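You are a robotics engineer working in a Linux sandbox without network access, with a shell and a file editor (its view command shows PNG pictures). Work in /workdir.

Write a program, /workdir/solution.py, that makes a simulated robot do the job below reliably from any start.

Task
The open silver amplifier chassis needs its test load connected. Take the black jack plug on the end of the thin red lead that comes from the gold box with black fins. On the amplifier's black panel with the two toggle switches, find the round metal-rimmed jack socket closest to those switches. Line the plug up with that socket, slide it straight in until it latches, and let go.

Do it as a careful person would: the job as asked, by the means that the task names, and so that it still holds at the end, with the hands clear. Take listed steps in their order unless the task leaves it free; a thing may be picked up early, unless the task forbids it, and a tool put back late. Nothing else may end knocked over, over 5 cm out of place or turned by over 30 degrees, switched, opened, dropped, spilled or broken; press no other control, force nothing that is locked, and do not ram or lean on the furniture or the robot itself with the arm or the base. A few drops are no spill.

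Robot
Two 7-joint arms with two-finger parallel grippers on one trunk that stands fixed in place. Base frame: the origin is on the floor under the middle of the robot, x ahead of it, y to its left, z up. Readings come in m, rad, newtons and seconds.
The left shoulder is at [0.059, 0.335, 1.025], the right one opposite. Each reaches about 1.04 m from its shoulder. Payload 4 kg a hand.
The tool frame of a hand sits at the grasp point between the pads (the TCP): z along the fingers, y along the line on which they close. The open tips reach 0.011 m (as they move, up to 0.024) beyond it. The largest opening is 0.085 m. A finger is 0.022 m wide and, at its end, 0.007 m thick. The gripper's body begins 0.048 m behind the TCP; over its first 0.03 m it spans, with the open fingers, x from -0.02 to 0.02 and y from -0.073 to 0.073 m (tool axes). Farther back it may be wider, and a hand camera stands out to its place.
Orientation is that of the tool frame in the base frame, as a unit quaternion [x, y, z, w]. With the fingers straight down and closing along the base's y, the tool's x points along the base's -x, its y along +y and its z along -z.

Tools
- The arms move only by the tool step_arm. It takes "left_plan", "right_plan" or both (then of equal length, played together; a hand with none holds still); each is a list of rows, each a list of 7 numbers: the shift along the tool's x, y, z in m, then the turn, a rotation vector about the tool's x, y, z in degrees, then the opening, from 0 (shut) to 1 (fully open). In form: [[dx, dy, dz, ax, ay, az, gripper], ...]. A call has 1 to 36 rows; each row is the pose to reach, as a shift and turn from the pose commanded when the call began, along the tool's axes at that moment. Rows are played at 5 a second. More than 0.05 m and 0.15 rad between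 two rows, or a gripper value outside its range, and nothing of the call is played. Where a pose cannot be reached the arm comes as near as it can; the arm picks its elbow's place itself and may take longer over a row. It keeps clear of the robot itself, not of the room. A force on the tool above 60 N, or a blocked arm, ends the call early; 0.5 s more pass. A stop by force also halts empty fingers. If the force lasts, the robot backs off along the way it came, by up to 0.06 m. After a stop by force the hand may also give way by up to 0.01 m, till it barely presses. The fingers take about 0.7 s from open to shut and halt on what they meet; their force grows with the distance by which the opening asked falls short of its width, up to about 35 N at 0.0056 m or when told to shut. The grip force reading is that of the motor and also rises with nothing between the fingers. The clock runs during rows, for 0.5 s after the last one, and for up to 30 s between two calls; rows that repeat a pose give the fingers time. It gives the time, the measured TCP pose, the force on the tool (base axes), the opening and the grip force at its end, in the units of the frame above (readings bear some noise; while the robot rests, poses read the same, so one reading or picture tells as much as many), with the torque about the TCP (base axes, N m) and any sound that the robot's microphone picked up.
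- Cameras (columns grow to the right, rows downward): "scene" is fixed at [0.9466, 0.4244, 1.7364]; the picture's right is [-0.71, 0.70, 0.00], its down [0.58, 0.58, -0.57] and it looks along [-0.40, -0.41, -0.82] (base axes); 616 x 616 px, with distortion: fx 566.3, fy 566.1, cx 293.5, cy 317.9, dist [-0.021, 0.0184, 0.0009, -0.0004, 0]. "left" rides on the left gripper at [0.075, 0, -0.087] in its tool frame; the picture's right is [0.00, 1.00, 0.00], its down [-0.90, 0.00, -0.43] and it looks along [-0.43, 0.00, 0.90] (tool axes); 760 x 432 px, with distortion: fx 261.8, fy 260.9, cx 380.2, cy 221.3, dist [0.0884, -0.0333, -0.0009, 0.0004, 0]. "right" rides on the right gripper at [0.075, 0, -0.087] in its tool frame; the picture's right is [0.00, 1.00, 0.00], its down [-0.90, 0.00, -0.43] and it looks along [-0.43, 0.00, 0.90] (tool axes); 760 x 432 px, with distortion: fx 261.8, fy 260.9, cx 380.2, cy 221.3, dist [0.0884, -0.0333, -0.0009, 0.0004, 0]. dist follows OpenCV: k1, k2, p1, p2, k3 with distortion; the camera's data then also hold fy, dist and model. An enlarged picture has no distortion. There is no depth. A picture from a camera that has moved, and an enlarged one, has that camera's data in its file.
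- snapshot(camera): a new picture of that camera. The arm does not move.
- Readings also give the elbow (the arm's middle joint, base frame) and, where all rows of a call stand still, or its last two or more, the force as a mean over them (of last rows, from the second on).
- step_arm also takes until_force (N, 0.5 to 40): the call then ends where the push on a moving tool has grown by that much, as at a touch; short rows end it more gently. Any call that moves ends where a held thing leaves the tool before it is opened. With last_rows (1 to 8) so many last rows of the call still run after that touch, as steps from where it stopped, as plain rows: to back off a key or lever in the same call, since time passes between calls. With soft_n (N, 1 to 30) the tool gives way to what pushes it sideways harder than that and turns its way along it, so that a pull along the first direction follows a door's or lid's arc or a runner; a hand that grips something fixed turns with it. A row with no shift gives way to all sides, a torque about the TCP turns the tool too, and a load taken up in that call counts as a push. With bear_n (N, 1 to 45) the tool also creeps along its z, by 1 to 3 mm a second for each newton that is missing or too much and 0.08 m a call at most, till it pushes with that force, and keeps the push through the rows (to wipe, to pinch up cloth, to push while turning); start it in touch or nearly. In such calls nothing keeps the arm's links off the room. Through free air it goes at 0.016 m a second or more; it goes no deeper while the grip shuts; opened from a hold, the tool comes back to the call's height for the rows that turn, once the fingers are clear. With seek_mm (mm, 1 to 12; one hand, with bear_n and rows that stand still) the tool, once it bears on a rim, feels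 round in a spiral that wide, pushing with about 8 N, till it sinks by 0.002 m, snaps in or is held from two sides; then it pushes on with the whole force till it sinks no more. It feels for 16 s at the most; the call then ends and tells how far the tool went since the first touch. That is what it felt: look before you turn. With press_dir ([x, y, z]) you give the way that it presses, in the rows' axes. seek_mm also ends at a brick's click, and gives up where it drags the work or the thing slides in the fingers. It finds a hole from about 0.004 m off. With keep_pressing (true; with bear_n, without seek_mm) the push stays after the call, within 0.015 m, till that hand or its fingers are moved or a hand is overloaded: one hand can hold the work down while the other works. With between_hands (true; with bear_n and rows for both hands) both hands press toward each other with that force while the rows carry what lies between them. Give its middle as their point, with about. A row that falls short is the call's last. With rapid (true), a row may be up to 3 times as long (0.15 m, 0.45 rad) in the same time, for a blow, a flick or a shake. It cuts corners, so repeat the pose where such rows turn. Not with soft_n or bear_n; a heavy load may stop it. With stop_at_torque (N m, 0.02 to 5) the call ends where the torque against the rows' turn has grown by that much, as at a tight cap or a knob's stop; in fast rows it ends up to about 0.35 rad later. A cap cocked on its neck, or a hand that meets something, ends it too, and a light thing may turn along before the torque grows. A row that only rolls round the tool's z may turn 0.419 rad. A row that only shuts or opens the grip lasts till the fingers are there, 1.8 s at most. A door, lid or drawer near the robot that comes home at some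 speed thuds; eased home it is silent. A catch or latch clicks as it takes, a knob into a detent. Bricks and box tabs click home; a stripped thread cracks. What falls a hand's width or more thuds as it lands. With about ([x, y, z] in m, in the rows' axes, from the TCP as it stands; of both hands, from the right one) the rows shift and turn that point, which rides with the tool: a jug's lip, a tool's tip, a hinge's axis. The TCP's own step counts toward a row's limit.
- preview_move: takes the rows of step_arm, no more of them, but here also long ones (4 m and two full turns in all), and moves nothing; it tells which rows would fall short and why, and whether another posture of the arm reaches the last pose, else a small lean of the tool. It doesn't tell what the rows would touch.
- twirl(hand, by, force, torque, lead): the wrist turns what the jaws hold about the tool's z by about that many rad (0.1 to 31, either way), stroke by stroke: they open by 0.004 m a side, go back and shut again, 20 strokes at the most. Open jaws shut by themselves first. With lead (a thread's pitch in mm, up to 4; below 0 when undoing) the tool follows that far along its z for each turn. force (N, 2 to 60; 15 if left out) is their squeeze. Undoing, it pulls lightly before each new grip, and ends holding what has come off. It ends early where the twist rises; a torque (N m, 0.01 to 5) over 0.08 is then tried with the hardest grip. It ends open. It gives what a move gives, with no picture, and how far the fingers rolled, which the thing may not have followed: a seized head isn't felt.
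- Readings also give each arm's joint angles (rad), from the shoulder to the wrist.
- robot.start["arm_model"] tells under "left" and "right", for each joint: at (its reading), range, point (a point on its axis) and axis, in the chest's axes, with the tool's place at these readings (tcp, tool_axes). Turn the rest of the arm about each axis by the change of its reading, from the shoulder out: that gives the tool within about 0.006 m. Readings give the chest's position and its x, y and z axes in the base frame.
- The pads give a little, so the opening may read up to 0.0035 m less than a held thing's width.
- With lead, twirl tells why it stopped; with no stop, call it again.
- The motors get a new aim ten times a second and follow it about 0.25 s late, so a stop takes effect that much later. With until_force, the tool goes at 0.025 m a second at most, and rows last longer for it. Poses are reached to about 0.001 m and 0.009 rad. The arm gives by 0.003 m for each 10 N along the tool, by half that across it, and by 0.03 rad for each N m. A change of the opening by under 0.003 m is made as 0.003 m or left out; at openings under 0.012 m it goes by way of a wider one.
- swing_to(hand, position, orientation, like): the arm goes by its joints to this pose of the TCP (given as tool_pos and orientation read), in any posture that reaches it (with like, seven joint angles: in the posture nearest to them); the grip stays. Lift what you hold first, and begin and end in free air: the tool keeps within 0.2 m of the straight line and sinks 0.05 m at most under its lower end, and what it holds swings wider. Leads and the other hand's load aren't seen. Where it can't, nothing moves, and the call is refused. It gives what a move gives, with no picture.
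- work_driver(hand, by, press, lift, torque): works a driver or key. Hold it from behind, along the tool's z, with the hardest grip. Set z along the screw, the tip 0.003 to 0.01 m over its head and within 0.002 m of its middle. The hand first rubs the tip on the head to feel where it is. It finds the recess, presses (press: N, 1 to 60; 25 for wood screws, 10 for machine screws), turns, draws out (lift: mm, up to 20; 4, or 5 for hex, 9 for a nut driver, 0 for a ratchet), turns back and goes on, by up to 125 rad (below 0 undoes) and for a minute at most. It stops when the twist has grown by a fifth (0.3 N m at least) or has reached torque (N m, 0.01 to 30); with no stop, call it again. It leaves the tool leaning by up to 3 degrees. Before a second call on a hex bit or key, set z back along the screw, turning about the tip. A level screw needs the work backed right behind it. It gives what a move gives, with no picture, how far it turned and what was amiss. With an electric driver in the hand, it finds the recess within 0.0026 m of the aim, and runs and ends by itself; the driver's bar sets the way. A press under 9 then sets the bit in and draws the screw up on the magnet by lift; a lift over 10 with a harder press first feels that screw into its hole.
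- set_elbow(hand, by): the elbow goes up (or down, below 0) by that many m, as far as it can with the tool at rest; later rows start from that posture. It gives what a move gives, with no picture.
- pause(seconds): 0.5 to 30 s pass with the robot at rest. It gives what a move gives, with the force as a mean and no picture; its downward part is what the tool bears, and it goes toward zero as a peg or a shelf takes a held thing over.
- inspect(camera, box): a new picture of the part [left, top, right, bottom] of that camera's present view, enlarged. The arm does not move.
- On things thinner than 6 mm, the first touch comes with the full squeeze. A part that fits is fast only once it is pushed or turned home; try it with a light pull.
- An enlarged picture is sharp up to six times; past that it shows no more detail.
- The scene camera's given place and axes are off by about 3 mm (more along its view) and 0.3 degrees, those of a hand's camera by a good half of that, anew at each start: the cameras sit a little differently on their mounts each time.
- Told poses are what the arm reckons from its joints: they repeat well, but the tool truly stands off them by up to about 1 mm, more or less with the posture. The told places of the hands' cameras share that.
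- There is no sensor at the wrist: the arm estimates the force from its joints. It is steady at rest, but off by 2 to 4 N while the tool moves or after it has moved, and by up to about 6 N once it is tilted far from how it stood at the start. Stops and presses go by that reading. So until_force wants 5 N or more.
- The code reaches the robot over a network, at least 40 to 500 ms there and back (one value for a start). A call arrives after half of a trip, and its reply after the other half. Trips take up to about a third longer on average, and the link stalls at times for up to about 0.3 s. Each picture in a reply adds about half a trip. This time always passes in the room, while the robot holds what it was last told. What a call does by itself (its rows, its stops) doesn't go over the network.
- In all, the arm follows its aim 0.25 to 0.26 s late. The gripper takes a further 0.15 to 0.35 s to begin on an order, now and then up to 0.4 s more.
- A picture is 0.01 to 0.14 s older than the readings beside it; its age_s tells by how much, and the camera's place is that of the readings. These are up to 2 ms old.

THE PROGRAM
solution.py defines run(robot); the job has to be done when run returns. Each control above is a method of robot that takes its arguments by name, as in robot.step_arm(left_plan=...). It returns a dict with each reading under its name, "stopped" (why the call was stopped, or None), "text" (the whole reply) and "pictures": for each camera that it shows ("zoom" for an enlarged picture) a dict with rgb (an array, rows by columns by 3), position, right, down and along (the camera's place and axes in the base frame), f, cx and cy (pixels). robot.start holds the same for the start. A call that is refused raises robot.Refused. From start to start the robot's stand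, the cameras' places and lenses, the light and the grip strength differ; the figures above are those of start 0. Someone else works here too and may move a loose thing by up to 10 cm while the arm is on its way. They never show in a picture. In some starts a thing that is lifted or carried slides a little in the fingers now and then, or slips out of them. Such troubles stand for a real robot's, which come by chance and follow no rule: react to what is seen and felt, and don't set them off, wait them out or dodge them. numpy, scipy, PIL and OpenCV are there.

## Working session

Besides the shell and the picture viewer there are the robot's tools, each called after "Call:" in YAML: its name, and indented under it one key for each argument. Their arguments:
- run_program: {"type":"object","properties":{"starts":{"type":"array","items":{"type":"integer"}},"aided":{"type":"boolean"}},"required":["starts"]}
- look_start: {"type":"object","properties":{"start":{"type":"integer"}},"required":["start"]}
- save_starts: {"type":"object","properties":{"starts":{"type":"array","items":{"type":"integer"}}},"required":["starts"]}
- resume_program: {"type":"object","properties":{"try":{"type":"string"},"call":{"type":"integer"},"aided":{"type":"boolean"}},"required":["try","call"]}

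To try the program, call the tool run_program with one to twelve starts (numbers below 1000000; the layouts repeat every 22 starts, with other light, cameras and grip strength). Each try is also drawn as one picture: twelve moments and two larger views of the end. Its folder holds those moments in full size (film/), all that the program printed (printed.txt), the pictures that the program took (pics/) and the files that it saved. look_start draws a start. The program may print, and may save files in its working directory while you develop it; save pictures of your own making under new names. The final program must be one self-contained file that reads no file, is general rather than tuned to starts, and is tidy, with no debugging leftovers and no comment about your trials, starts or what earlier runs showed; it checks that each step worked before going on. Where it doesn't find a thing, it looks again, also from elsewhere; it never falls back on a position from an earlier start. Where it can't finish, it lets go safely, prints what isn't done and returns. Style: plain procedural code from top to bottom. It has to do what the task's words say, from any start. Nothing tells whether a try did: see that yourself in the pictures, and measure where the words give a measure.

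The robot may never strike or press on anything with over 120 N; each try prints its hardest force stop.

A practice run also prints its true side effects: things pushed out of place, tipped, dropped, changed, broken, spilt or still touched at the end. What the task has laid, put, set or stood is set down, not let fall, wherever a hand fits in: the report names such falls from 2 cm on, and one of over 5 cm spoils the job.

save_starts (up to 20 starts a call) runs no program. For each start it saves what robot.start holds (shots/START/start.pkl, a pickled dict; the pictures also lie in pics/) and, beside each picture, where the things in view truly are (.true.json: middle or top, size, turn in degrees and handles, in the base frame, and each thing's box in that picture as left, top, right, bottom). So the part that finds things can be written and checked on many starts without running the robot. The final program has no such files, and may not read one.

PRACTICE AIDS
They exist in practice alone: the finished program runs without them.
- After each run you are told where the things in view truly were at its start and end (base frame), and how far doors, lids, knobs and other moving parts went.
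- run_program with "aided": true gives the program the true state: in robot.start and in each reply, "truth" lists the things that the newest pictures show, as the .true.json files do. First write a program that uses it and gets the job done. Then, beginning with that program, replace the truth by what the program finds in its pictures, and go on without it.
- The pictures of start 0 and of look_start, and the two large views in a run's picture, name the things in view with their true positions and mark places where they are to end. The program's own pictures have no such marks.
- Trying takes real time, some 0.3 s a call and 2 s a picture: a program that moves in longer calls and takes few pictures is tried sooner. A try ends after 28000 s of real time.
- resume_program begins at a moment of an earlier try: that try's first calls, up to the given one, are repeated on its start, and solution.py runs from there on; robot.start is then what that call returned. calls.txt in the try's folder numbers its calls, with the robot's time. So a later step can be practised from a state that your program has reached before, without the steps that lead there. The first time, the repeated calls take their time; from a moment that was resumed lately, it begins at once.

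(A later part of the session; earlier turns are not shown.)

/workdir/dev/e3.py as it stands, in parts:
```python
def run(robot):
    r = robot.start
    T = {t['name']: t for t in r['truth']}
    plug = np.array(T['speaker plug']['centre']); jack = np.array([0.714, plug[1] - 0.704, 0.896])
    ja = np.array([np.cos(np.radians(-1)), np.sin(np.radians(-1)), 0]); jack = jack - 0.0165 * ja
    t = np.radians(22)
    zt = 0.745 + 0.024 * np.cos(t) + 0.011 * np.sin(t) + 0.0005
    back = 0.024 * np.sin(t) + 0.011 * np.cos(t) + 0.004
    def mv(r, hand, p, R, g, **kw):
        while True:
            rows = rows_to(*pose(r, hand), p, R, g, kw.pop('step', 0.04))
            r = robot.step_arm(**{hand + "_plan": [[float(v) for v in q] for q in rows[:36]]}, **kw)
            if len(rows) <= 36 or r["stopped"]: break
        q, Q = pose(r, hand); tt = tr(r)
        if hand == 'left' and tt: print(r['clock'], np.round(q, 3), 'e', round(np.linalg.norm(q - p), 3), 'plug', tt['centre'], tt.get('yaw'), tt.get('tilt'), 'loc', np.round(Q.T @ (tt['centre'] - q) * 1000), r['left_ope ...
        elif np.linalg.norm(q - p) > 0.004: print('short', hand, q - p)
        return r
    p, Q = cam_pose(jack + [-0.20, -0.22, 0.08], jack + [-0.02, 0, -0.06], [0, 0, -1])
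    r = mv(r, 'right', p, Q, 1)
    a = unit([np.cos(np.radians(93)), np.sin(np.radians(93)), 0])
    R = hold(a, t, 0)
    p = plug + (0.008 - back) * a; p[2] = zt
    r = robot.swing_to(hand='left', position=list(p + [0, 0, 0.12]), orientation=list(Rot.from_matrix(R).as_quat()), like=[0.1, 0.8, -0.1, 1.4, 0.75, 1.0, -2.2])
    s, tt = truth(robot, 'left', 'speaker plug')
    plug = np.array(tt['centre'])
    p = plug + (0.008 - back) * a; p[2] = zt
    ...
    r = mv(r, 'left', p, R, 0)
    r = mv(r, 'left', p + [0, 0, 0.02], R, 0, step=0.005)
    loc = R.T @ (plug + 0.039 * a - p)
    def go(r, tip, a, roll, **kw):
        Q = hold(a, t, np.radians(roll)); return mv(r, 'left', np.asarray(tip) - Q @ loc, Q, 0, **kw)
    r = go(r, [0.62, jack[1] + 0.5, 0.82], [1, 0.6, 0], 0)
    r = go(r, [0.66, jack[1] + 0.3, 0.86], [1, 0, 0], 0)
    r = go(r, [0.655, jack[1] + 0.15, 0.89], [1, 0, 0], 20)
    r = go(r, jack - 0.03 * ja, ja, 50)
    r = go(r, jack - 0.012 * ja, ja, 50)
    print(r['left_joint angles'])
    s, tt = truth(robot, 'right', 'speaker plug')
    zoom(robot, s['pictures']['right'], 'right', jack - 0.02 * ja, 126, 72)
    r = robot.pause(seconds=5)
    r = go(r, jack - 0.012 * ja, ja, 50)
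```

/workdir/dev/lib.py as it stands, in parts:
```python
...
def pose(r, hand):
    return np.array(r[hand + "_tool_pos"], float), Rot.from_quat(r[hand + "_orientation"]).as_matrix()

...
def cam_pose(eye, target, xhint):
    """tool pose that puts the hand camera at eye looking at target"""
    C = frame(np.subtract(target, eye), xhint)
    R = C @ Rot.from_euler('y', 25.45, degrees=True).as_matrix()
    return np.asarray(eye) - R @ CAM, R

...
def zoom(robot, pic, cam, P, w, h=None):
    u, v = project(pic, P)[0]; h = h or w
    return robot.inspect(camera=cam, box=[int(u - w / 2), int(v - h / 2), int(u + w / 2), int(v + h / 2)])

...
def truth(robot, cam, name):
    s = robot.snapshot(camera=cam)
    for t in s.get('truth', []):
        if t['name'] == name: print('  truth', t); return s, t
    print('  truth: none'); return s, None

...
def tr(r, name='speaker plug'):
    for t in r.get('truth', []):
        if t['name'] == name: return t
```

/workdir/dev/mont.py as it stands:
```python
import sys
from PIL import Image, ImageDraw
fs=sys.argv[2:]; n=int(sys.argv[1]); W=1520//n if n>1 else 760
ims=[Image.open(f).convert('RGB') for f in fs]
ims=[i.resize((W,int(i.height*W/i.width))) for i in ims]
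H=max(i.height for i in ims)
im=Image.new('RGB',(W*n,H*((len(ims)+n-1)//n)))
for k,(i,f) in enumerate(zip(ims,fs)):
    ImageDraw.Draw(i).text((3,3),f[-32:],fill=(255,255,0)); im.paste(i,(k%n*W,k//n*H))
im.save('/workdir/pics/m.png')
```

Call:
run_program:
  starts: [0,1,2,3,4,5,6,7]
  aided: true

```text
start 0: the program ran to its end; ended at 47 s after 17 calls; force stops 0; side effects: load plug is still touched; picture: runs/006_start0/film.png
truly, at the start (base frame, m): speaker plug middle [0.628, 0.43, 0.752], turned -177.0 degrees; internal speaker jack middle [0.714, -0.274, 0.896], turned -91.0 degrees; fuse cap middle [0.694, -0.15, 0.896], turned -91.0 degrees
truly, at the end (base frame, m): speaker plug middle [0.645, -0.274, 0.896], turned -90.0 degrees; internal speaker jack middle [0.714, -0.274, 0.896], turned -91.0 degrees; amplifier standby switch middle [0.688, -0.234, 0.892], turned to 18.0 degrees (shut -18.0, open 18.0); amplifier power switch middle [0.689, -0.207, 0.886], turned to -18.0 degrees (shut -18.0, open 18.0); fuse cap middle [0.694, -0.15, 0.896], turned -91.0 degrees; valve shield middle [0.732, -0.268, 0.836], turned -91.0 degrees; valve shield middle [0.731, -0.313, 0.836], turned -91.0 degrees; power valve middle [0.734, -0.183, 0.831], turned -91.0 degrees; valve shield middle [0.73, -0.358, 0.836], turned -91.0 degrees; amplifier chassis middle [0.786, -0.281, 0.858], turned -91.0 degrees; power valve middle [0.736, -0.113, 0.831], turned -91.0 degrees; valve shield middle [0.728, -0.444, 0.836], turned -91.0 degrees; rectifier valve middle [0.737, -0.047, 0.833], turned -91.0 degrees; valve shield middle [0.727, -0.491, 0.836], turned -91.0 degrees; fibreboard middle [0.804, -0.356, 0.753], turned -91.0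 degrees; treble knob middle [0.88, -0.314, 0.89], turned to -50.0 degrees (shut -140.0, open 140.0)
truly, parts that move: amplifier standby switch turns from -18 (shut) to 18 (open) degrees: 18 at the start, 18 to 18 on the way, 18 at the end; amplifier power switch turns from -18 (shut) to 18 (open) degrees: -18 at the start, -18 to -18 on the way, -18 at the end; volume knob turns from -140 (shut) to 140 (open) degrees: -140 at the start, -140 to -140 on the way, -140 at the end; reverb knob turns from -140 (shut) to 140 (open) degrees: -50 at the start, -50 to -50 on the way, -50 at the end; bass knob turns from -140 (shut) to 140 (open) degrees: -50 at the start, -50 to -50 on the way, -50 at the end; treble knob turns from -140 (shut) to 140 (open) degrees: -50 at the start, -50 to -50 on the way, -50 at the end
short right [-0.01742539  0.0266174   0.01963521]
  truth {'name': 'speaker plug', 'centre': [0.628, 0.43, 0.752], 'size': [0.013, 0.013, 0.07], 'yaw': -177.0, 'tilt': 90, 'foot_top_z': [0.745, 0.758]}
24.4 [0.629 0.414 0.792] e 0.001 plug [0.628, 0.43, 0.752] -177.0 90 loc [-0. -1. 43.] 0.0334 0.0  
25.4 [0.629 0.415 0.772] e 0.001 plug [0.628, 0.43, 0.752] -177.0 90 loc [ 6. -1. 24.] 0.0334 0.0  
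27.0 [0.629 0.415 0.772] e 0.0 plug [0.628, 0.43, 0.752] 1.0 90 loc [ 6. -0. 24.] 0.0133 34.6  
28.1 [0.629 0.415 0.772] e 0.0 plug [0.628, 0.43, 0.752] 1.0 90 loc [ 6. -0. 24.] 0.0133 34.8  
29.6 [0.629 0.414 0.792] e 0.0 plug [0.628, 0.429, 0.772] 7.0 90 loc [ 6.  0. 24.] 0.0133 34.8  
32.5 [0.572 0.199 0.839] e 0.001 plug [0.585, 0.206, 0.819] -58.0 90 loc [ 6.  0. 24.] 0.0133 34.3  
34.3 [0.606 0.026 0.88 ] e 0.001 plug [0.621, 0.026, 0.859] -86.0 90 loc [ 6.  0. 25.] 0.0133 34.6  
35.9 [ 0.601 -0.116  0.909] e 0.001 plug [0.616, -0.123, 0.89] -89.0 90 loc [ 6. -0. 24.] 0.0133 34.7  
37.8 [ 0.614 -0.257  0.909] e 0.0 plug [0.627, -0.273, 0.896] -90.0 91 loc [ 5.  1. 24.] 0.0133 34.5  
38.8 [ 0.631 -0.258  0.908] e 0.001 plug [0.645, -0.274, 0.895] -91.0 90 loc [ 6.  0. 25.] 0.0133 34.6  
[0.33, 1.051, -0.724, 1.265, 0.805, 0.15, -1.374]
  truth {'name': 'speaker plug', 'centre': [0.645, -0.274, 0.895], 'size': [0.013, 0.013, 0.07], 'yaw': -91.0, 'tilt': 90, 'foot_top_z': [0.885, 0.904]}
46.5 [ 0.631 -0.258  0.908] e 0.001 plug [0.646, -0.274, 0.896] -90.0 90 loc [ 7.  1. 24.] 0.0133 35.2

start 1: the program ran to its end; ended at 40 s after 17 calls; force stops 0; side effects: load plug is still touched; picture: runs/006_start1/film.png
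truly, at the start (base frame, m): speaker plug middle [0.628, 0.33, 0.752], turned -177.0 degrees; internal speaker jack middle [0.714, -0.374, 0.896], turned -91.0 degrees; fuse cap middle [0.694, -0.25, 0.896], turned -91.0 degrees; amplifier power switch middle [0.689, -0.307, 0.886], turned to -18.0 degrees (shut -18.0, open 18.0); amplifier standby switch middle [0.688, -0.334, 0.892], turned to 18.0 degrees (shut -18.0, open 18.0)
truly, at the end (base frame, m): speaker plug middle [0.646, -0.373, 0.896], turned -81.0 degrees; internal speaker jack middle [0.714, -0.374, 0.896], turned -91.0 degrees; amplifier standby switch middle [0.688, -0.334, 0.892], turned to 18.0 degrees (shut -18.0, open 18.0); amplifier power switch middle [0.689, -0.307, 0.886], turned to -18.0 degrees (shut -18.0, open 18.0); fuse cap middle [0.694, -0.25, 0.896], turned -91.0 degrees; valve shield middle [0.732, -0.367, 0.836], turned -91.0 degrees; valve shield middle [0.731, -0.413, 0.836], turned -91.0 degrees; power valve middle [0.734, -0.283, 0.831], turned -91.0 degrees; valve shield middle [0.73, -0.458, 0.836], turned -91.0 degrees; amplifier chassis middle [0.786, -0.381, 0.858], turned -91.0 degrees; power valve middle [0.736, -0.213, 0.831], turned -91.0 degrees; valve shield middle [0.728, -0.544, 0.836], turned -91.0 degrees; rectifier valve middle [0.737, -0.147, 0.833], turned -91.0 degrees; fibreboard middle [0.804, -0.455, 0.753], turned -91.0 degrees; bass knob middle [0.882, -0.314, 0.89], turned to -50.0 degrees (shut -140.0, open 140.0); valve shield middle [0.727, -0.59, 0.836], turned -91.0 degrees
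truly, parts that move: amplifier power switch turns from -18 (shut) to 18 (open) degrees: -18 at the start, -18 to -18 on the way, -18 at the end; amplifier standby switch turns from -18 (shut) to 18 (open) degrees: 18 at the start, 18 to 18 on the way, 18 at the end; reverb knob turns from -140 (shut) to 140 (open) degrees: -50 at the start, -50 to -50 on the way, -50 at the end; bass knob turns from -140 (shut) to 140 (open) degrees: -50 at the start, -50 to -50 on the way, -50 at the end
short right [-0.03632539  0.0580174   0.03693521]
  truth {'name': 'speaker plug', 'centre': [0.628, 0.33, 0.752], 'size': [0.013, 0.013, 0.07], 'yaw': -177.0, 'tilt': 90, 'foot_top_z': [0.745, 0.758]}
19.2 [0.629 0.315 0.792] e 0.001 plug [0.628, 0.33, 0.752] -177.0 90 loc [-1. -1. 42.] 0.0343 0.1  
20.1 [0.629 0.315 0.773] e 0.001 plug [0.628, 0.33, 0.752] -177.0 90 loc [ 6.  0. 25.] 0.0343 0.0  
21.5 [0.629 0.315 0.772] e 0.0 plug [0.628, 0.33, 0.752] -2.0 90 loc [ 6. -0. 24.] 0.0133 25.9  
22.3 [0.629 0.315 0.772] e 0.0 plug [0.628, 0.33, 0.752] -2.0 90 loc [ 6.  0. 24.] 0.0133 25.7  
23.8 [0.629 0.314 0.791] e 0.001 plug [0.627, 0.329, 0.771] -2.0 90 loc [ 6. -1. 24.] 0.0133 26.1  
26.5 [0.573 0.099 0.839] e 0.001 plug [0.586, 0.106, 0.818] -56.0 90 loc [ 6.  0. 25.] 0.0129 25.9  
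28.3 [ 0.605 -0.074  0.88 ] e 0.001 plug [0.62, -0.074, 0.859] -76.0 93 loc [ 6.  0. 25.] 0.0129 25.5  
29.9 [ 0.602 -0.217  0.909] e 0.001 plug [0.616, -0.224, 0.89] -80.0 95 loc [ 6. -0. 24.] 0.0129 25.9  
31.6 [ 0.614 -0.356  0.909] e 0.001 plug [0.629, -0.372, 0.896] -81.0 96 loc [ 6.  0. 24.] 0.0129 25.8  
32.5 [ 0.631 -0.358  0.909] e 0.001 plug [0.645, -0.374, 0.896] -81.0 96 loc [ 6.  0. 24.] 0.0129 25.4  
[0.541, 1.178, -0.723, 0.916, 0.759, 0.316, -1.339]
  truth {'name': 'speaker plug', 'centre': [0.646, -0.373, 0.896], 'size': [0.013, 0.013, 0.07], 'yaw': -81.0, 'tilt': 96, 'foot_top_z': [0.884, 0.909]}
40.4 [ 0.632 -0.358  0.908] e 0.001 plug [0.646, -0.373, 0.896] -81.0 96 loc [ 6.  0. 24.] 0.0129 25.5

start 2: the program ran to its end; ended at 47 s after 17 calls; force stops 0; side effects: load plug is still touched; picture: runs/006_start2/film.png
truly, at the start (base frame, m): speaker plug middle [0.628, 0.38, 0.752], turned -177.0 degrees; internal speaker jack middle [0.714, -0.324, 0.896], turned -91.0 degrees
truly, at the end (base frame, m): speaker plug middle [0.647, -0.323, 0.896], turned -91.0 degrees; internal speaker jack middle [0.714, -0.324, 0.896], turned -91.0 degrees; amplifier standby switch middle [0.688, -0.284, 0.892], turned to 18.0 degrees (shut -18.0, open 18.0); amplifier power switch middle [0.689, -0.257, 0.886], turned to -18.0 degrees (shut -18.0, open 18.0); fuse cap middle [0.694, -0.2, 0.896], turned -91.0 degrees; valve shield middle [0.732, -0.318, 0.836], turned -91.0 degrees; valve shield middle [0.731, -0.363, 0.836], turned -91.0 degrees; power valve middle [0.734, -0.233, 0.831], turned -91.0 degrees; valve shield middle [0.73, -0.408, 0.836], turned -91.0 degrees; amplifier chassis middle [0.786, -0.331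, 0.858], turned -91.0 degrees; power valve middle [0.736, -0.163, 0.831], turned -91.0 degrees; valve shield middle [0.728, -0.494, 0.836], turned -91.0 degrees; rectifier valve middle [0.737, -0.097, 0.833], turned -91.0 degrees; fibreboard middle [0.804, -0.406, 0.753], turned -91.0 degrees; bass knob middle [0.882, -0.264, 0.89], turned to -50.0 degrees (shut -140.0, open 140.0); valve shield middle [0.727, -0.541, 0.836], turned -91.0 degrees
truly, parts that move: amplifier standby switch turns from -18 (shut) to 18 (open) degrees: 18 at the start, 18 to 18 on the way, 18 at the end; amplifier power switch turns from -18 (shut) to 18 (open) degrees: -18 at the start, -18 to -18 on the way, -18 at the end; bench outlet switch turns from -12 (shut) to 12 (open) degrees: -12 at the start, -12 to -12 on the way, -12 at the end; reverb knob turns from -140 (shut) to 140 (open) degrees: -50 at the start, -50 to -50 on the way, -50 at the end; bass knob turns from -140 (shut) to 140 (open) degrees: -50 at the start, -50 to -50 on the way, -50 at the end
short right [-0.02732539  0.0457174   0.03133521]
  truth {'name': 'speaker plug', 'centre': [0.628, 0.38, 0.752], 'size': [0.013, 0.013, 0.07], 'yaw': -177.0, 'tilt': 90, 'foot_top_z': [0.745, 0.758]}
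24.1 [0.629 0.365 0.792] e 0.001 plug [0.628, 0.38, 0.752] -177.0 90 loc [-1. -1. 43.] 0.0339 0.0  
25.4 [0.629 0.365 0.772] e 0.0 plug [0.628, 0.38, 0.752] -177.0 90 loc [ 7. -0. 24.] 0.0339 0.1  
27.0 [0.629 0.365 0.772] e 0.0 plug [0.628, 0.38, 0.752] -178.0 90 loc [ 7. -0. 24.] 0.0131 39.7  
27.9 [0.628 0.365 0.772] e 0.0 plug [0.628, 0.381, 0.752] -178.0 90 loc [ 7.  0. 24.] 0.0131 39.6  
29.6 [0.629 0.365 0.792] e 0.0 plug [0.628, 0.38, 0.772] -174.0 90 loc [ 7.  0. 24.] 0.0131 40.0  
32.4 [0.572 0.148 0.839] e 0.002 plug [0.586, 0.155, 0.819] 119.0 90 loc [ 7.  1. 25.] 0.0131 39.3  
34.3 [ 0.606 -0.022  0.879] e 0.001 plug [0.622, -0.023, 0.859] 89.0 90 loc [ 7.  0. 25.] 0.0128 40.0  
36.0 [ 0.601 -0.167  0.91 ] e 0.001 plug [0.616, -0.175, 0.891] -88.0 91 loc [ 7.  1. 24.] 0.0128 40.5  
37.9 [ 0.615 -0.307  0.91 ] e 0.002 plug [0.631, -0.323, 0.897] -91.0 90 loc [ 7.  1. 25.] 0.0128 39.6  
39.1 [ 0.63  -0.308  0.907] e 0.002 plug [0.646, -0.324, 0.894] -91.0 90 loc [ 7.  0. 25.] 0.0128 39.8  
[0.438, 1.105, -0.707, 1.121, 0.82, 0.208, -1.414]
  truth {'name': 'speaker plug', 'centre': [0.646, -0.324, 0.895], 'size': [0.013, 0.013, 0.07], 'yaw': -91.0, 'tilt': 90, 'foot_top_z': [0.885, 0.904]}
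46.9 [ 0.632 -0.307  0.909] e 0.001 plug [0.648, -0.323, 0.896] -91.0 90 loc [ 7.  0. 25.] 0.0128 39.3

start 3: the program ran to its end; ended at 40 s after 17 calls; force stops 0; side effects: load plug is still touched; picture: runs/006_start3/film.png
truly, at the start (base frame, m): speaker plug middle [0.628, 0.43, 0.752], turned -177.0 degrees; internal speaker jack middle [0.714, -0.274, 0.896], turned -91.0 degrees; fuse cap middle [0.694, -0.15, 0.896], turned -91.0 degrees; amplifier power switch middle [0.689, -0.207, 0.886], turned to -18.0 degrees (shut -18.0, open 18.0); amplifier standby switch middle [0.688, -0.234, 0.892], turned to 18.0 degrees (shut -18.0, open 18.0); power valve middle [0.736, -0.113, 0.831], turned -91.0 degrees; power valve middle [0.734, -0.183, 0.831], turned -91.0 degrees; rectifier valve middle [0.737, -0.047, 0.833], turned -91.0 degrees; valve shield middle [0.732, -0.267, 0.836], turned -91.0 degrees
truly, at the end (base frame, m): speaker plug middle [0.646, -0.274, 0.897], turned -90.0 degrees; internal speaker jack middle [0.714, -0.274, 0.896], turned -91.0 degrees; amplifier standby switch middle [0.688, -0.234, 0.892], turned to 18.0 degrees (shut -18.0, open 18.0); amplifier power switch middle [0.689, -0.207, 0.886], turned to -18.0 degrees (shut -18.0, open 18.0); fuse cap middle [0.694, -0.15, 0.896], turned -91.0 degrees; valve shield middle [0.732, -0.267, 0.836], turned -91.0 degrees; valve shield middle [0.731, -0.313, 0.836], turned -91.0 degrees; power valve middle [0.734, -0.183, 0.831], turned -91.0 degrees; valve shield middle [0.73, -0.358, 0.836], turned -91.0 degrees; amplifier chassis middle [0.786, -0.281, 0.858], turned -91.0 degrees; power valve middle [0.736, -0.113, 0.831], turned -91.0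 degrees; valve shield middle [0.728, -0.444, 0.836], turned -91.0 degrees; valve shield middle [0.727, -0.49, 0.836], turned -91.0 degrees; rectifier valve middle [0.737, -0.047, 0.833], turned -91.0 degrees; fibreboard middle [0.804, -0.355, 0.753], turned -91.0 degrees; bass knob middle [0.882, -0.214, 0.89], turned to -50.0 degrees (shut -140.0, open 140.0)
truly, parts that move: amplifier power switch turns from -18 (shut) to 18 (open) degrees: -18 at the start, -18 to -18 on the way, -18 at the end; amplifier standby switch turns from -18 (shut) to 18 (open) degrees: 18 at the start, 18 to 18 on the way, 18 at the end; reverb knob turns from -140 (shut) to 140 (open) degrees: -50 at the start, -50 to -50 on the way, -50 at the end; bass knob turns from -140 (shut) to 140 (open) degrees: -50 at the start, -50 to -50 on the way, -50 at the end
short right [-0.01192539  0.0278174   0.01743521]
  truth {'name': 'speaker plug', 'centre': [0.628, 0.43, 0.752], 'size': [0.013, 0.013, 0.07], 'yaw': -177.0, 'tilt': 90, 'foot_top_z': [0.745, 0.758]}
20.4 [0.628 0.414 0.791] e 0.001 plug [0.628, 0.43, 0.752] -177.0 90 loc [-0.  0. 42.] 0.0344 0.1  
21.2 [0.629 0.414 0.772] e 0.001 plug [0.628, 0.43, 0.752] -177.0 90 loc [ 7.  0. 25.] 0.0344 0.0  
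22.5 [0.629 0.415 0.772] e 0.001 plug [0.629, 0.43, 0.752] -177.0 90 loc [ 6.  0. 24.] 0.0132 32.7  
23.3 [0.629 0.415 0.772] e 0.0 plug [0.629, 0.429, 0.752] -178.0 90 loc [ 6.  1. 24.] 0.0132 33.0  
24.7 [0.628 0.415 0.791] e 0.001 plug [0.628, 0.43, 0.77] -178.0 90 loc [ 6.  1. 25.] 0.0132 32.5  
27.3 [0.574 0.199 0.84 ] e 0.001 plug [0.588, 0.206, 0.819] 115.0 91 loc [ 6.  1. 25.] 0.0132 32.9  
28.9 [0.606 0.025 0.88 ] e 0.001 plug [0.621, 0.024, 0.859] 85.0 91 loc [ 6.  1. 25.] 0.0129 32.4  
30.3 [ 0.601 -0.117  0.908] e 0.001 plug [0.616, -0.125, 0.889] -85.0 91 loc [ 6.  1. 25.] 0.0129 32.9  
31.9 [ 0.613 -0.256  0.91 ] e 0.002 plug [0.628, -0.274, 0.897] -90.0 91 loc [ 6.  1. 26.] 0.0129 32.5  
32.8 [ 0.631 -0.258  0.908] e 0.001 plug [0.646, -0.275, 0.895] -90.0 90 loc [ 6.  1. 26.] 0.0129 32.5  
[0.339, 1.042, -0.703, 1.269, 0.777, 0.143, -1.365]
  truth {'name': 'speaker plug', 'centre': [0.646, -0.275, 0.895], 'size': [0.013, 0.013, 0.07], 'yaw': -90.0, 'tilt': 91, 'foot_top_z': [0.885, 0.905]}
39.6 [ 0.631 -0.256  0.91 ] e 0.001 plug [0.646, -0.274, 0.897] -90.0 90 loc [ 6.  2. 25.] 0.0129 33.2

start 4: the program ran to its end; ended at 44 s after 17 calls; force stops 0; side effects: load plug is still touched; picture: runs/006_start4/film.png
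truly, at the start (base frame, m): speaker plug middle [0.628, 0.33, 0.752], turned -177.0 degrees; internal speaker jack middle [0.714, -0.374, 0.896], turned -91.0 degrees
truly, at the end (base frame, m): speaker plug middle [0.647, -0.373, 0.895], turned -91.0 degrees; internal speaker jack middle [0.714, -0.374, 0.896], turned -91.0 degrees; amplifier standby switch middle [0.688, -0.334, 0.892], turned to 18.0 degrees (shut -18.0, open 18.0); amplifier power switch middle [0.689, -0.307, 0.886], turned to -18.0 degrees (shut -18.0, open 18.0); fuse cap middle [0.694, -0.25, 0.896], turned -91.0 degrees; valve shield middle [0.732, -0.368, 0.836], turned -91.0 degrees; valve shield middle [0.731, -0.413, 0.836], turned -91.0 degrees; power valve middle [0.734, -0.283, 0.831], turned -91.0 degrees; valve shield middle [0.73, -0.458, 0.836], turned -91.0 degrees; amplifier chassis middle [0.786, -0.381, 0.858], turned -91.0 degrees; power valve middle [0.736, -0.213, 0.831], turned -91.0 degrees; valve shield middle [0.728, -0.544, 0.836], turned -91.0 degrees; fibreboard middle [0.804, -0.456, 0.753], turned -91.0 degrees; bass knob middle [0.882, -0.314, 0.89], turned to -50.0 degrees (shut -140.0, open 140.0); treble knob middle [0.88, -0.414, 0.89], turned to -50.0 degrees (shut -140.0, open 140.0); valve shield middle [0.727, -0.591, 0.836], turned -91.0 degrees
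truly, parts that move: amplifier standby switch turns from -18 (shut) to 18 (open) degrees: 18 at the start, 18 to 18 on the way, 18 at the end; amplifier power switch turns from -18 (shut) to 18 (open) degrees: -18 at the start, -18 to -18 on the way, -18 at the end; treble knob turns from -140 (shut) to 140 (open) degrees: -50 at the start, -50 to -50 on the way, -50 at the end; reverb knob turns from -140 (shut) to 140 (open) degrees: -50 at the start, -50 to -50 on the way, -50 at the end; bass knob turns from -140 (shut) to 140 (open) degrees: -50 at the start, -50 to -50 on the way, -50 at the end
short right [-0.04342539  0.0632174   0.04393521]
  truth {'name': 'speaker plug', 'centre': [0.628, 0.33, 0.752], 'size': [0.013, 0.013, 0.07], 'yaw': -177.0, 'tilt': 90, 'foot_top_z': [0.745, 0.758]}
23.0 [0.628 0.314 0.792] e 0.001 plug [0.628, 0.33, 0.752] -177.0 90 loc [-1.  0. 43.] 0.0343 0.0  
23.9 [0.63  0.315 0.773] e 0.001 plug [0.628, 0.33, 0.752] -177.0 90 loc [ 6. -1. 25.] 0.0343 0.0  
25.4 [0.628 0.314 0.772] e 0.001 plug [0.628, 0.33, 0.752] -176.0 90 loc [ 7.  0. 24.] 0.0133 36.9  
26.3 [0.629 0.315 0.772] e 0.0 plug [0.627, 0.331, 0.752] -178.0 90 loc [ 8. -1. 25.] 0.0133 37.2  
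27.8 [0.629 0.315 0.791] e 0.001 plug [0.628, 0.331, 0.77] -180.0 90 loc [ 7.  0. 25.] 0.0133 36.7  
30.4 [0.573 0.098 0.841] e 0.001 plug [0.587, 0.106, 0.82] 118.0 90 loc [ 7.  1. 25.] 0.0133 36.9  
32.3 [ 0.606 -0.074  0.879] e 0.001 plug [0.622, -0.074, 0.858] 88.0 90 loc [ 7. -0. 25.] 0.0127 36.7  
34.0 [ 0.601 -0.217  0.91 ] e 0.001 plug [0.617, -0.224, 0.89] -88.0 90 loc [ 7.  0. 25.] 0.0127 37.1  
35.8 [ 0.613 -0.356  0.908] e 0.001 plug [0.628, -0.373, 0.894] -91.0 90 loc [ 6. -0. 26.] 0.0127 36.5  
36.8 [ 0.631 -0.357  0.909] e 0.0 plug [0.647, -0.373, 0.895] -90.0 90 loc [ 7. -1. 25.] 0.0127 37.0  
[0.548, 1.173, -0.703, 0.916, 0.735, 0.314, -1.321]
  truth {'name': 'speaker plug', 'centre': [0.647, -0.373, 0.895], 'size': [0.013, 0.013, 0.07], 'yaw': -90.0, 'tilt': 90, 'foot_top_z': [0.885, 0.905]}
44.4 [ 0.632 -0.358  0.909] e 0.0 plug [0.647, -0.374, 0.895] -91.0 90 loc [ 7. -0. 26.] 0.0127 36.8

start 5: the program ran to its end; ended at 40 s after 17 calls; force stops 0; side effects: load plug is still touched; picture: runs/006_start5/film.png
truly, at the start (base frame, m): speaker plug middle [0.628, 0.38, 0.752], turned -177.0 degrees; internal speaker jack middle [0.714, -0.324, 0.896], turned -91.0 degrees; fuse cap middle [0.694, -0.2, 0.896], turned -91.0 degrees; amplifier power switch middle [0.689, -0.257, 0.886], turned to -18.0 degrees (shut -18.0, open 18.0); amplifier standby switch middle [0.688, -0.284, 0.892], turned to 18.0 degrees (shut -18.0, open 18.0); power valve middle [0.736, -0.163, 0.831], turned -91.0 degrees; rectifier valve middle [0.737, -0.097, 0.833], turned -91.0 degrees; power valve middle [0.734, -0.233, 0.831], turned -91.0 degrees; valve shield middle [0.732, -0.318, 0.836], turned -91.0 degrees
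truly, at the end (base frame, m): speaker plug middle [0.646, -0.324, 0.895], turned -90.0 degrees; internal speaker jack middle [0.714, -0.324, 0.896], turned -91.0 degrees; amplifier standby switch middle [0.688, -0.284, 0.892], turned to 18.0 degrees (shut -18.0, open 18.0); amplifier power switch middle [0.689, -0.257, 0.886], turned to -18.0 degrees (shut -18.0, open 18.0); fuse cap middle [0.694, -0.2, 0.896], turned -91.0 degrees; valve shield middle [0.732, -0.318, 0.836], turned -91.0 degrees; valve shield middle [0.731, -0.363, 0.836], turned -91.0 degrees; power valve middle [0.734, -0.233, 0.831], turned -91.0 degrees; valve shield middle [0.73, -0.408, 0.836], turned -91.0 degrees; amplifier chassis middle [0.786, -0.331, 0.858], turned -91.0 degrees; power valve middle [0.736, -0.163, 0.831], turned -91.0 degrees; valve shield middle [0.728, -0.494, 0.836], turned -91.0 degrees; rectifier valve middle [0.737, -0.097, 0.833], turned -91.0 degrees; fibreboard middle [0.804, -0.406, 0.753], turned -91.0 degrees; bass knob middle [0.882, -0.264, 0.89], turned to -50.0 degrees (shut -140.0, open 140.0); treble knob middle [0.88, -0.364, 0.89], turned to -50.0 degrees (shut -140.0, open 140.0)
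truly, parts that move: amplifier power switch turns from -18 (shut) to 18 (open) degrees: -18 at the start, -18 to -18 on the way, -18 at the end; amplifier standby switch turns from -18 (shut) to 18 (open) degrees: 18 at the start, 18 to 18 on the way, 18 at the end; bench outlet switch turns from -12 (shut) to 12 (open) degrees: -12 at the start, -12 to -12 on the way, -12 at the end; reverb knob turns from -140 (shut) to 140 (open) degrees: -50 at the start, -50 to -50 on the way, -50 at the end; bass knob turns from -140 (shut) to 140 (open) degrees: -50 at the start, -50 to -50 on the way, -50 at the end; treble knob turns from -140 (shut) to 140 (open) degrees: -50 at the start, -50 to -50 on the way, -50 at the end
short right [-0.01992539  0.0458174   0.02413521]
  truth {'name': 'speaker plug', 'centre': [0.628, 0.38, 0.752], 'size': [0.013, 0.013, 0.07], 'yaw': -177.0, 'tilt': 90, 'foot_top_z': [0.745, 0.758]}
20.8 [0.629 0.365 0.791] e 0.0 plug [0.628, 0.38, 0.752] -177.0 90 loc [-1. -0. 42.] 0.034 0.0  
21.6 [0.63  0.365 0.772] e 0.001 plug [0.628, 0.38, 0.752] -177.0 90 loc [ 7. -1. 24.] 0.034 0.1  
22.9 [0.629 0.364 0.773] e 0.001 plug [0.628, 0.38, 0.752] -2.0 90 loc [ 7.  0. 25.] 0.0133 38.7  
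23.7 [0.628 0.364 0.772] e 0.001 plug [0.628, 0.38, 0.752] 0.0 90 loc [ 7.  0. 25.] 0.0133 38.8  
25.1 [0.629 0.366 0.791] e 0.001 plug [0.628, 0.381, 0.77] 3.0 90 loc [ 7. -0. 25.] 0.0133 38.9  
27.7 [0.573 0.15  0.841] e 0.002 plug [0.586, 0.157, 0.82] -59.0 90 loc [ 7.  0. 25.] 0.0133 38.5  
29.3 [ 0.605 -0.025  0.879] e 0.002 plug [0.621, -0.025, 0.858] -84.0 91 loc [ 7.  0. 26.] 0.0129 38.4  
30.7 [ 0.602 -0.166  0.91 ] e 0.002 plug [0.617, -0.173, 0.89] -88.0 91 loc [ 6.  0. 25.] 0.0129 38.8  
32.2 [ 0.613 -0.308  0.909] e 0.001 plug [0.628, -0.324, 0.895] -90.0 91 loc [ 6. -0. 25.] 0.0129 38.7  
33.0 [ 0.632 -0.307  0.91 ] e 0.001 plug [0.647, -0.324, 0.896] -90.0 90 loc [ 6.  0. 26.] 0.0129 39.4  
[0.426, 1.11, -0.731, 1.108, 0.796, 0.229, -1.372]
  truth {'name': 'speaker plug', 'centre': [0.647, -0.324, 0.896], 'size': [0.013, 0.013, 0.07], 'yaw': -90.0, 'tilt': 90, 'foot_top_z': [0.887, 0.905]}
39.6 [ 0.631 -0.308  0.908] e 0.001 plug [0.646, -0.324, 0.895] -90.0 90 loc [ 7.  0. 25.] 0.0129 39.0

start 6: the program ran to its end; ended at 45 s after 17 calls; force stops 0; side effects: load plug is still touched; picture: runs/006_start6/film.png
truly, at the start (base frame, m): speaker plug middle [0.628, 0.43, 0.752], turned -177.0 degrees; internal speaker jack middle [0.714, -0.274, 0.896], turned -91.0 degrees; fuse cap middle [0.694, -0.15, 0.896], turned -91.0 degrees; amplifier power switch middle [0.689, -0.207, 0.886], turned to -18.0 degrees (shut -18.0, open 18.0); amplifier standby switch middle [0.688, -0.234, 0.892], turned to 18.0 degrees (shut -18.0, open 18.0)
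truly, at the end (base frame, m): speaker plug middle [0.647, -0.273, 0.896], turned -90.0 degrees; internal speaker jack middle [0.714, -0.274, 0.896], turned -91.0 degrees; amplifier standby switch middle [0.688, -0.234, 0.892], turned to 18.0 degrees (shut -18.0, open 18.0); amplifier power switch middle [0.689, -0.207, 0.886], turned to -18.0 degrees (shut -18.0, open 18.0); fuse cap middle [0.694, -0.15, 0.896], turned -91.0 degrees; valve shield middle [0.732, -0.268, 0.836], turned -91.0 degrees; valve shield middle [0.731, -0.313, 0.836], turned -91.0 degrees; power valve middle [0.734, -0.183, 0.831], turned -91.0 degrees; valve shield middle [0.73, -0.358, 0.836], turned -91.0 degrees; amplifier chassis middle [0.786, -0.281, 0.858], turned -91.0 degrees; power valve middle [0.736, -0.113, 0.831], turned -91.0 degrees; valve shield middle [0.728, -0.444, 0.836], turned -91.0 degrees; rectifier valve middle [0.737, -0.047, 0.833], turned -91.0 degrees; valve shield middle [0.727, -0.491, 0.836], turned -91.0 degrees; fibreboard middle [0.804, -0.356, 0.753], turned -91.0 degrees; bass knob middle [0.882, -0.214, 0.89], turned to -50.0 degrees (shut -140.0, open 140.0)
truly, parts that move: amplifier power switch turns from -18 (shut) to 18 (open) degrees: -18 at the start, -18 to -18 on the way, -18 at the end; amplifier standby switch turns from -18 (shut) to 18 (open) degrees: 18 at the start, 18 to 18 on the way, 18 at the end; treble knob turns from -140 (shut) to 140 (open) degrees: -50 at the start, -50 to -50 on the way, -50 at the end; reverb knob turns from -140 (shut) to 140 (open) degrees: -50 at the start, -50 to -50 on the way, -50 at the end; bass knob turns from -140 (shut) to 140 (open) degrees: -50 at the start, -50 to -50 on the way, -50 at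 the end
short right [-0.01782539  0.0257174   0.01713521]
  truth {'name': 'speaker plug', 'centre': [0.628, 0.43, 0.752], 'size': [0.013, 0.013, 0.07], 'yaw': -177.0, 'tilt': 90, 'foot_top_z': [0.745, 0.758]}
23.9 [0.629 0.415 0.791] e 0.001 plug [0.628, 0.43, 0.752] -177.0 90 loc [-1. -0. 42.] 0.0343 0.0  
24.8 [0.63  0.415 0.772] e 0.001 plug [0.628, 0.43, 0.752] -177.0 90 loc [ 7. -1. 24.] 0.0343 0.0  
26.2 [0.629 0.414 0.772] e 0.001 plug [0.627, 0.43, 0.752] -178.0 90 loc [ 7. -1. 24.] 0.0132 28.8  
27.1 [0.629 0.415 0.772] e 0.001 plug [0.627, 0.431, 0.752] -177.0 90 loc [ 7. -1. 25.] 0.0132 28.8  
28.6 [0.629 0.415 0.792] e 0.0 plug [0.627, 0.43, 0.771] -180.0 90 loc [ 7. -1. 25.] 0.0132 28.6  
31.3 [0.573 0.199 0.838] e 0.002 plug [0.586, 0.208, 0.818] 111.0 91 loc [ 7. -1. 25.] 0.0132 28.6  
33.0 [0.606 0.026 0.88 ] e 0.0 plug [0.621, 0.028, 0.859] 85.0 91 loc [ 6. -2. 25.] 0.0127 29.3  
34.5 [ 0.601 -0.118  0.909] e 0.001 plug [0.617, -0.124, 0.89] -83.0 91 loc [ 7. -1. 24.] 0.0127 28.7  
36.2 [ 0.614 -0.256  0.91 ] e 0.002 plug [0.629, -0.271, 0.897] -89.0 91 loc [ 7. -1. 24.] 0.0127 28.9  
37.1 [ 0.631 -0.258  0.908] e 0.001 plug [0.647, -0.274, 0.895] -90.0 91 loc [ 7. -0. 25.] 0.0127 28.9  
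[0.335, 1.047, -0.705, 1.271, 0.78, 0.131, -1.365]
  truth {'name': 'speaker plug', 'centre': [0.647, -0.273, 0.895], 'size': [0.013, 0.013, 0.07], 'yaw': -89.0, 'tilt': 91, 'foot_top_z': [0.885, 0.905]}
44.5 [ 0.631 -0.258  0.909] e 0.001 plug [0.647, -0.273, 0.896] -90.0 91 loc [ 7. -0. 24.] 0.0127 29.2

start 7: the program ran to its end; ended at 30 s after 17 calls; force stops 0; side effects: load plug is still touched; picture: runs/006_start7/film.png
truly, at the start (base frame, m): speaker plug middle [0.628, 0.33, 0.752], turned -177.0 degrees; internal speaker jack middle [0.714, -0.374, 0.896], turned -91.0 degrees; fuse cap middle [0.694, -0.25, 0.896], turned -91.0 degrees; amplifier power switch middle [0.689, -0.307, 0.886], turned to -18.0 degrees (shut -18.0, open 18.0); amplifier standby switch middle [0.688, -0.334, 0.892], turned to 18.0 degrees (shut -18.0, open 18.0); power valve middle [0.736, -0.213, 0.831], turned -91.0 degrees
truly, at the end (base frame, m): speaker plug middle [0.647, -0.373, 0.895], turned -91.0 degrees; internal speaker jack middle [0.714, -0.374, 0.896], turned -91.0 degrees; amplifier standby switch middle [0.688, -0.334, 0.892], turned to 18.0 degrees (shut -18.0, open 18.0); amplifier power switch middle [0.689, -0.307, 0.886], turned to -18.0 degrees (shut -18.0, open 18.0); fuse cap middle [0.694, -0.25, 0.896], turned -91.0 degrees; valve shield middle [0.732, -0.368, 0.836], turned -91.0 degrees; valve shield middle [0.731, -0.413, 0.836], turned -91.0 degrees; power valve middle [0.734, -0.283, 0.831], turned -91.0 degrees; valve shield middle [0.73, -0.458, 0.836], turned -91.0 degrees; amplifier chassis middle [0.786, -0.381, 0.858], turned -91.0 degrees; power valve middle [0.736, -0.213, 0.831], turned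 -91.0 degrees; valve shield middle [0.728, -0.544, 0.836], turned -91.0 degrees; fibreboard middle [0.804, -0.456, 0.753], turned -91.0 degrees; bass knob middle [0.882, -0.314, 0.89], turned to -50.0 degrees (shut -140.0, open 140.0); treble knob middle [0.88, -0.414, 0.89], turned to -50.0 degrees (shut -140.0, open 140.0); valve shield middle [0.727, -0.591, 0.836], turned -91.0 degrees
truly, parts that move: amplifier power switch turns from -18 (shut) to 18 (open) degrees: -18 at the start, -18 to -18 on the way, -18 at the end; amplifier standby switch turns from -18 (shut) to 18 (open) degrees: 18 at the start, 18 to 18 on the way, 18 at the end; treble knob turns from -140 (shut) to 140 (open) degrees: -50 at the start, -50 to -50 on the way, -50 at the end; reverb knob turns from -140 (shut) to 140 (open) degrees: -50 at the start, -50 to -50 on the way, -50 at the end; bass knob turns from -140 (shut) to 140 (open) degrees: -50 at the start, -50 to -50 on the way, -50 at the end
short right [-0.03202539  0.0618174   0.03763521]
  truth {'name': 'speaker plug', 'centre': [0.628, 0.33, 0.752], 'size': [0.013, 0.013, 0.07], 'yaw': -177.0, 'tilt': 90, 'foot_top_z': [0.745, 0.758]}
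8.5 [0.628 0.315 0.793] e 0.001 plug [0.628, 0.33, 0.752] -177.0 90 loc [-1.  0. 43.] 0.034 0.0  
9.6 [0.628 0.315 0.772] e 0.001 plug [0.628, 0.33, 0.752] -177.0 90 loc [ 6.  0. 24.] 0.034 0.0  
11.0 [0.629 0.314 0.772] e 0.0 plug [0.628, 0.329, 0.752] 1.0 90 loc [ 6. -0. 24.] 0.0131 32.8  
12.0 [0.629 0.315 0.772] e 0.001 plug [0.628, 0.331, 0.752] 2.0 90 loc [ 7.  0. 24.] 0.0131 32.4  
13.8 [0.63  0.314 0.793] e 0.001 plug [0.629, 0.33, 0.772] 2.0 90 loc [ 7.  0. 25.] 0.0131 32.7  
16.5 [0.573 0.099 0.839] e 0.001 plug [0.586, 0.106, 0.819] -51.0 91 loc [ 7.  1. 24.] 0.0129 33.0  
18.3 [ 0.606 -0.074  0.88 ] e 0.001 plug [0.621, -0.074, 0.859] -84.0 91 loc [ 6. -0. 25.] 0.0129 32.4  
20.0 [ 0.6   -0.217  0.908] e 0.001 plug [0.615, -0.224, 0.889] -86.0 92 loc [ 6.  0. 25.] 0.0129 32.7  
21.8 [ 0.614 -0.357  0.909] e 0.001 plug [0.629, -0.373, 0.896] -91.0 90 loc [ 6. -0. 25.] 0.0129 33.5  
22.7 [ 0.632 -0.358  0.909] e 0.001 plug [0.647, -0.374, 0.896] -91.0 90 loc [ 7.  0. 25.] 0.0129 32.8  
[0.536, 1.182, -0.733, 0.918, 0.782, 0.316, -1.351]
  truth {'name': 'speaker plug', 'centre': [0.647, -0.373, 0.895], 'size': [0.013, 0.013, 0.07], 'yaw': -91.0, 'tilt': 90, 'foot_top_z': [0.886, 0.904]}
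30.2 [ 0.632 -0.357  0.909] e 0.0 plug [0.647, -0.373, 0.895] -91.0 90 loc [ 7. -1. 25.] 0.0129 32.5
```

```bash
cd /workdir; ls runs/006_start1/pics/*.png; python3 dev/mont.py 2 runs/006_start0/pics/0[1-9]*_right.png runs/006_start0/pics/*zoom.png runs/006_start1/pics/0[1-9]*_right.png runs/006_start1/pics/*zoom.png runs/006_start4/pics/*zoom.png runs/006_start6/pics/*zoom.png
```

```text
runs/006_start1/pics/000_left.png
runs/006_start1/pics/000_right.png
runs/006_start1/pics/000_scene.png
runs/006_start1/pics/004_left.png
runs/006_start1/pics/017_right.png
runs/006_start1/pics/018_zoom.png
```

View /workdir/pics/m.png

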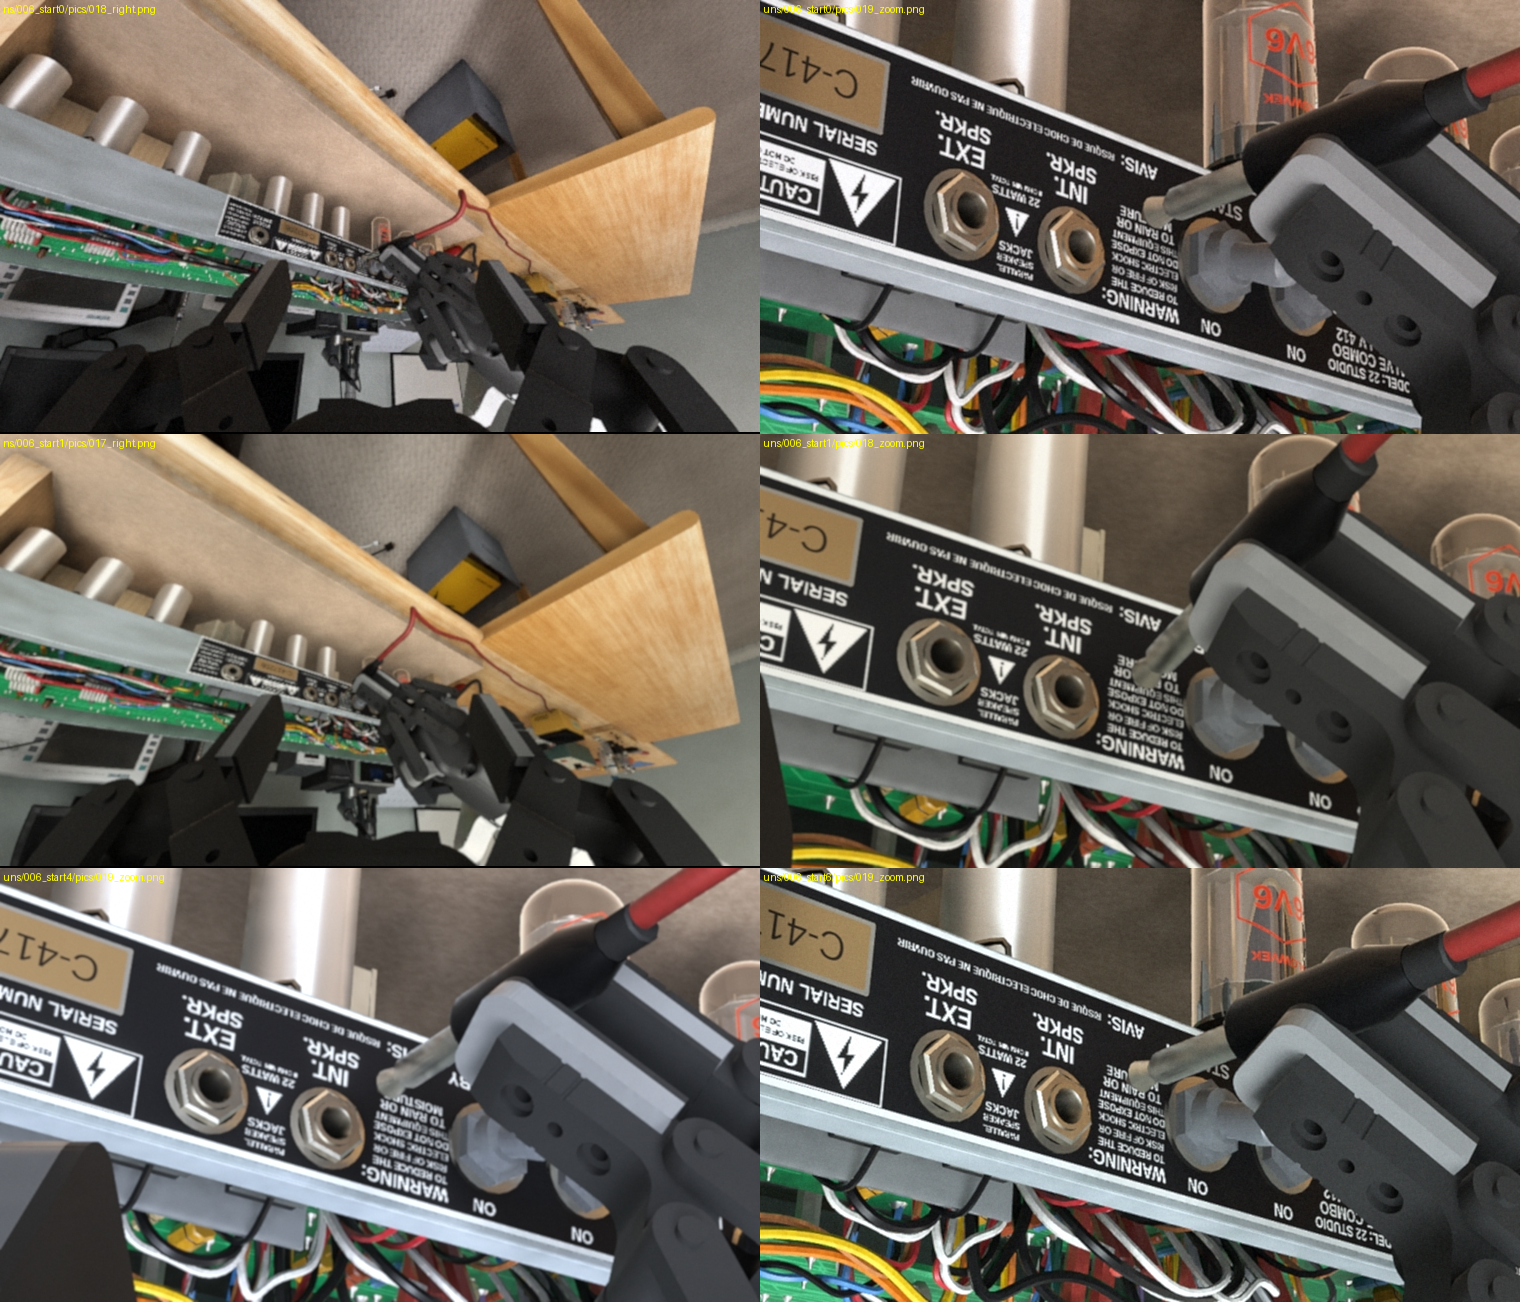

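```bash
cd /workdir; python3 - <<'E'
s=open('dev/e3.py').read()
s=s.replace("np.radians(22)","np.radians(26)")
s=s.replace("cam_pose(jack + [-0.20, -0.22, 0.08], jack + [-0.02, 0, -0.06], [0, 0, -1])","cam_pose(jack + [-0.14, -0.17, 0.21], jack + [-0.08, -0.02, -0.02], [-1, 0, 0])")
s=s[:s.index("    r = go(r, jack - 0.03 * ja, ja, 50)")]
s+='''    roll = 40
    r = go(r, jack - 0.03 * ja, ja, roll)
    r = go(r, jack - 0.03 * ja, ja, roll)
    print(r['left_joint angles'])
    s, tt = truth(robot, 'right', 'speaker plug')
    zoom(robot, s['pictures']['right'], 'right', jack - 0.04 * ja, 150, 86)
    s, tt = truth(robot, 'left', 'speaker plug')
    zoom(robot, s['pictures']['left'], 'left', jack - 0.03 * ja, 260, 150)
    r = go(r, jack - 0.008 * ja, ja, roll)
    q, Q = pose(r, 'left')
    a = Q.T @ ja
    for k in range(22):
        r = robot.step_arm(left_plan=[[*(float(v) for v in 0.002 * a), 0, 0, 0, 0]] * 3)
        tt = tr(r); q, Q = pose(r, 'left')
        print(k, np.round(q, 4), r.get('left_mean force'), r['left_torque'], tt['centre'], tt.get('tilt'), np.round(Q.T @ (tt['centre'] - q) * 1000), r['stopped'] or '', [l for l in r['text'].split('\\n') if not l.startswith(('left', 'right', 'chest', 'clock'))], [k for k in r if 'sound' in k])
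        if r['left_ft_force'][0] < -30: break
    s, tt = truth(robot, 'right', 'speaker plug')
    zoom(robot, s['pictures']['right'], 'right', jack - 0.02 * ja, 150, 86)
'''
open('dev/e4.py','w').write(s)
E
cat dev/lib.py dev/e4.py > solution.py
```

```text
(no output)
```

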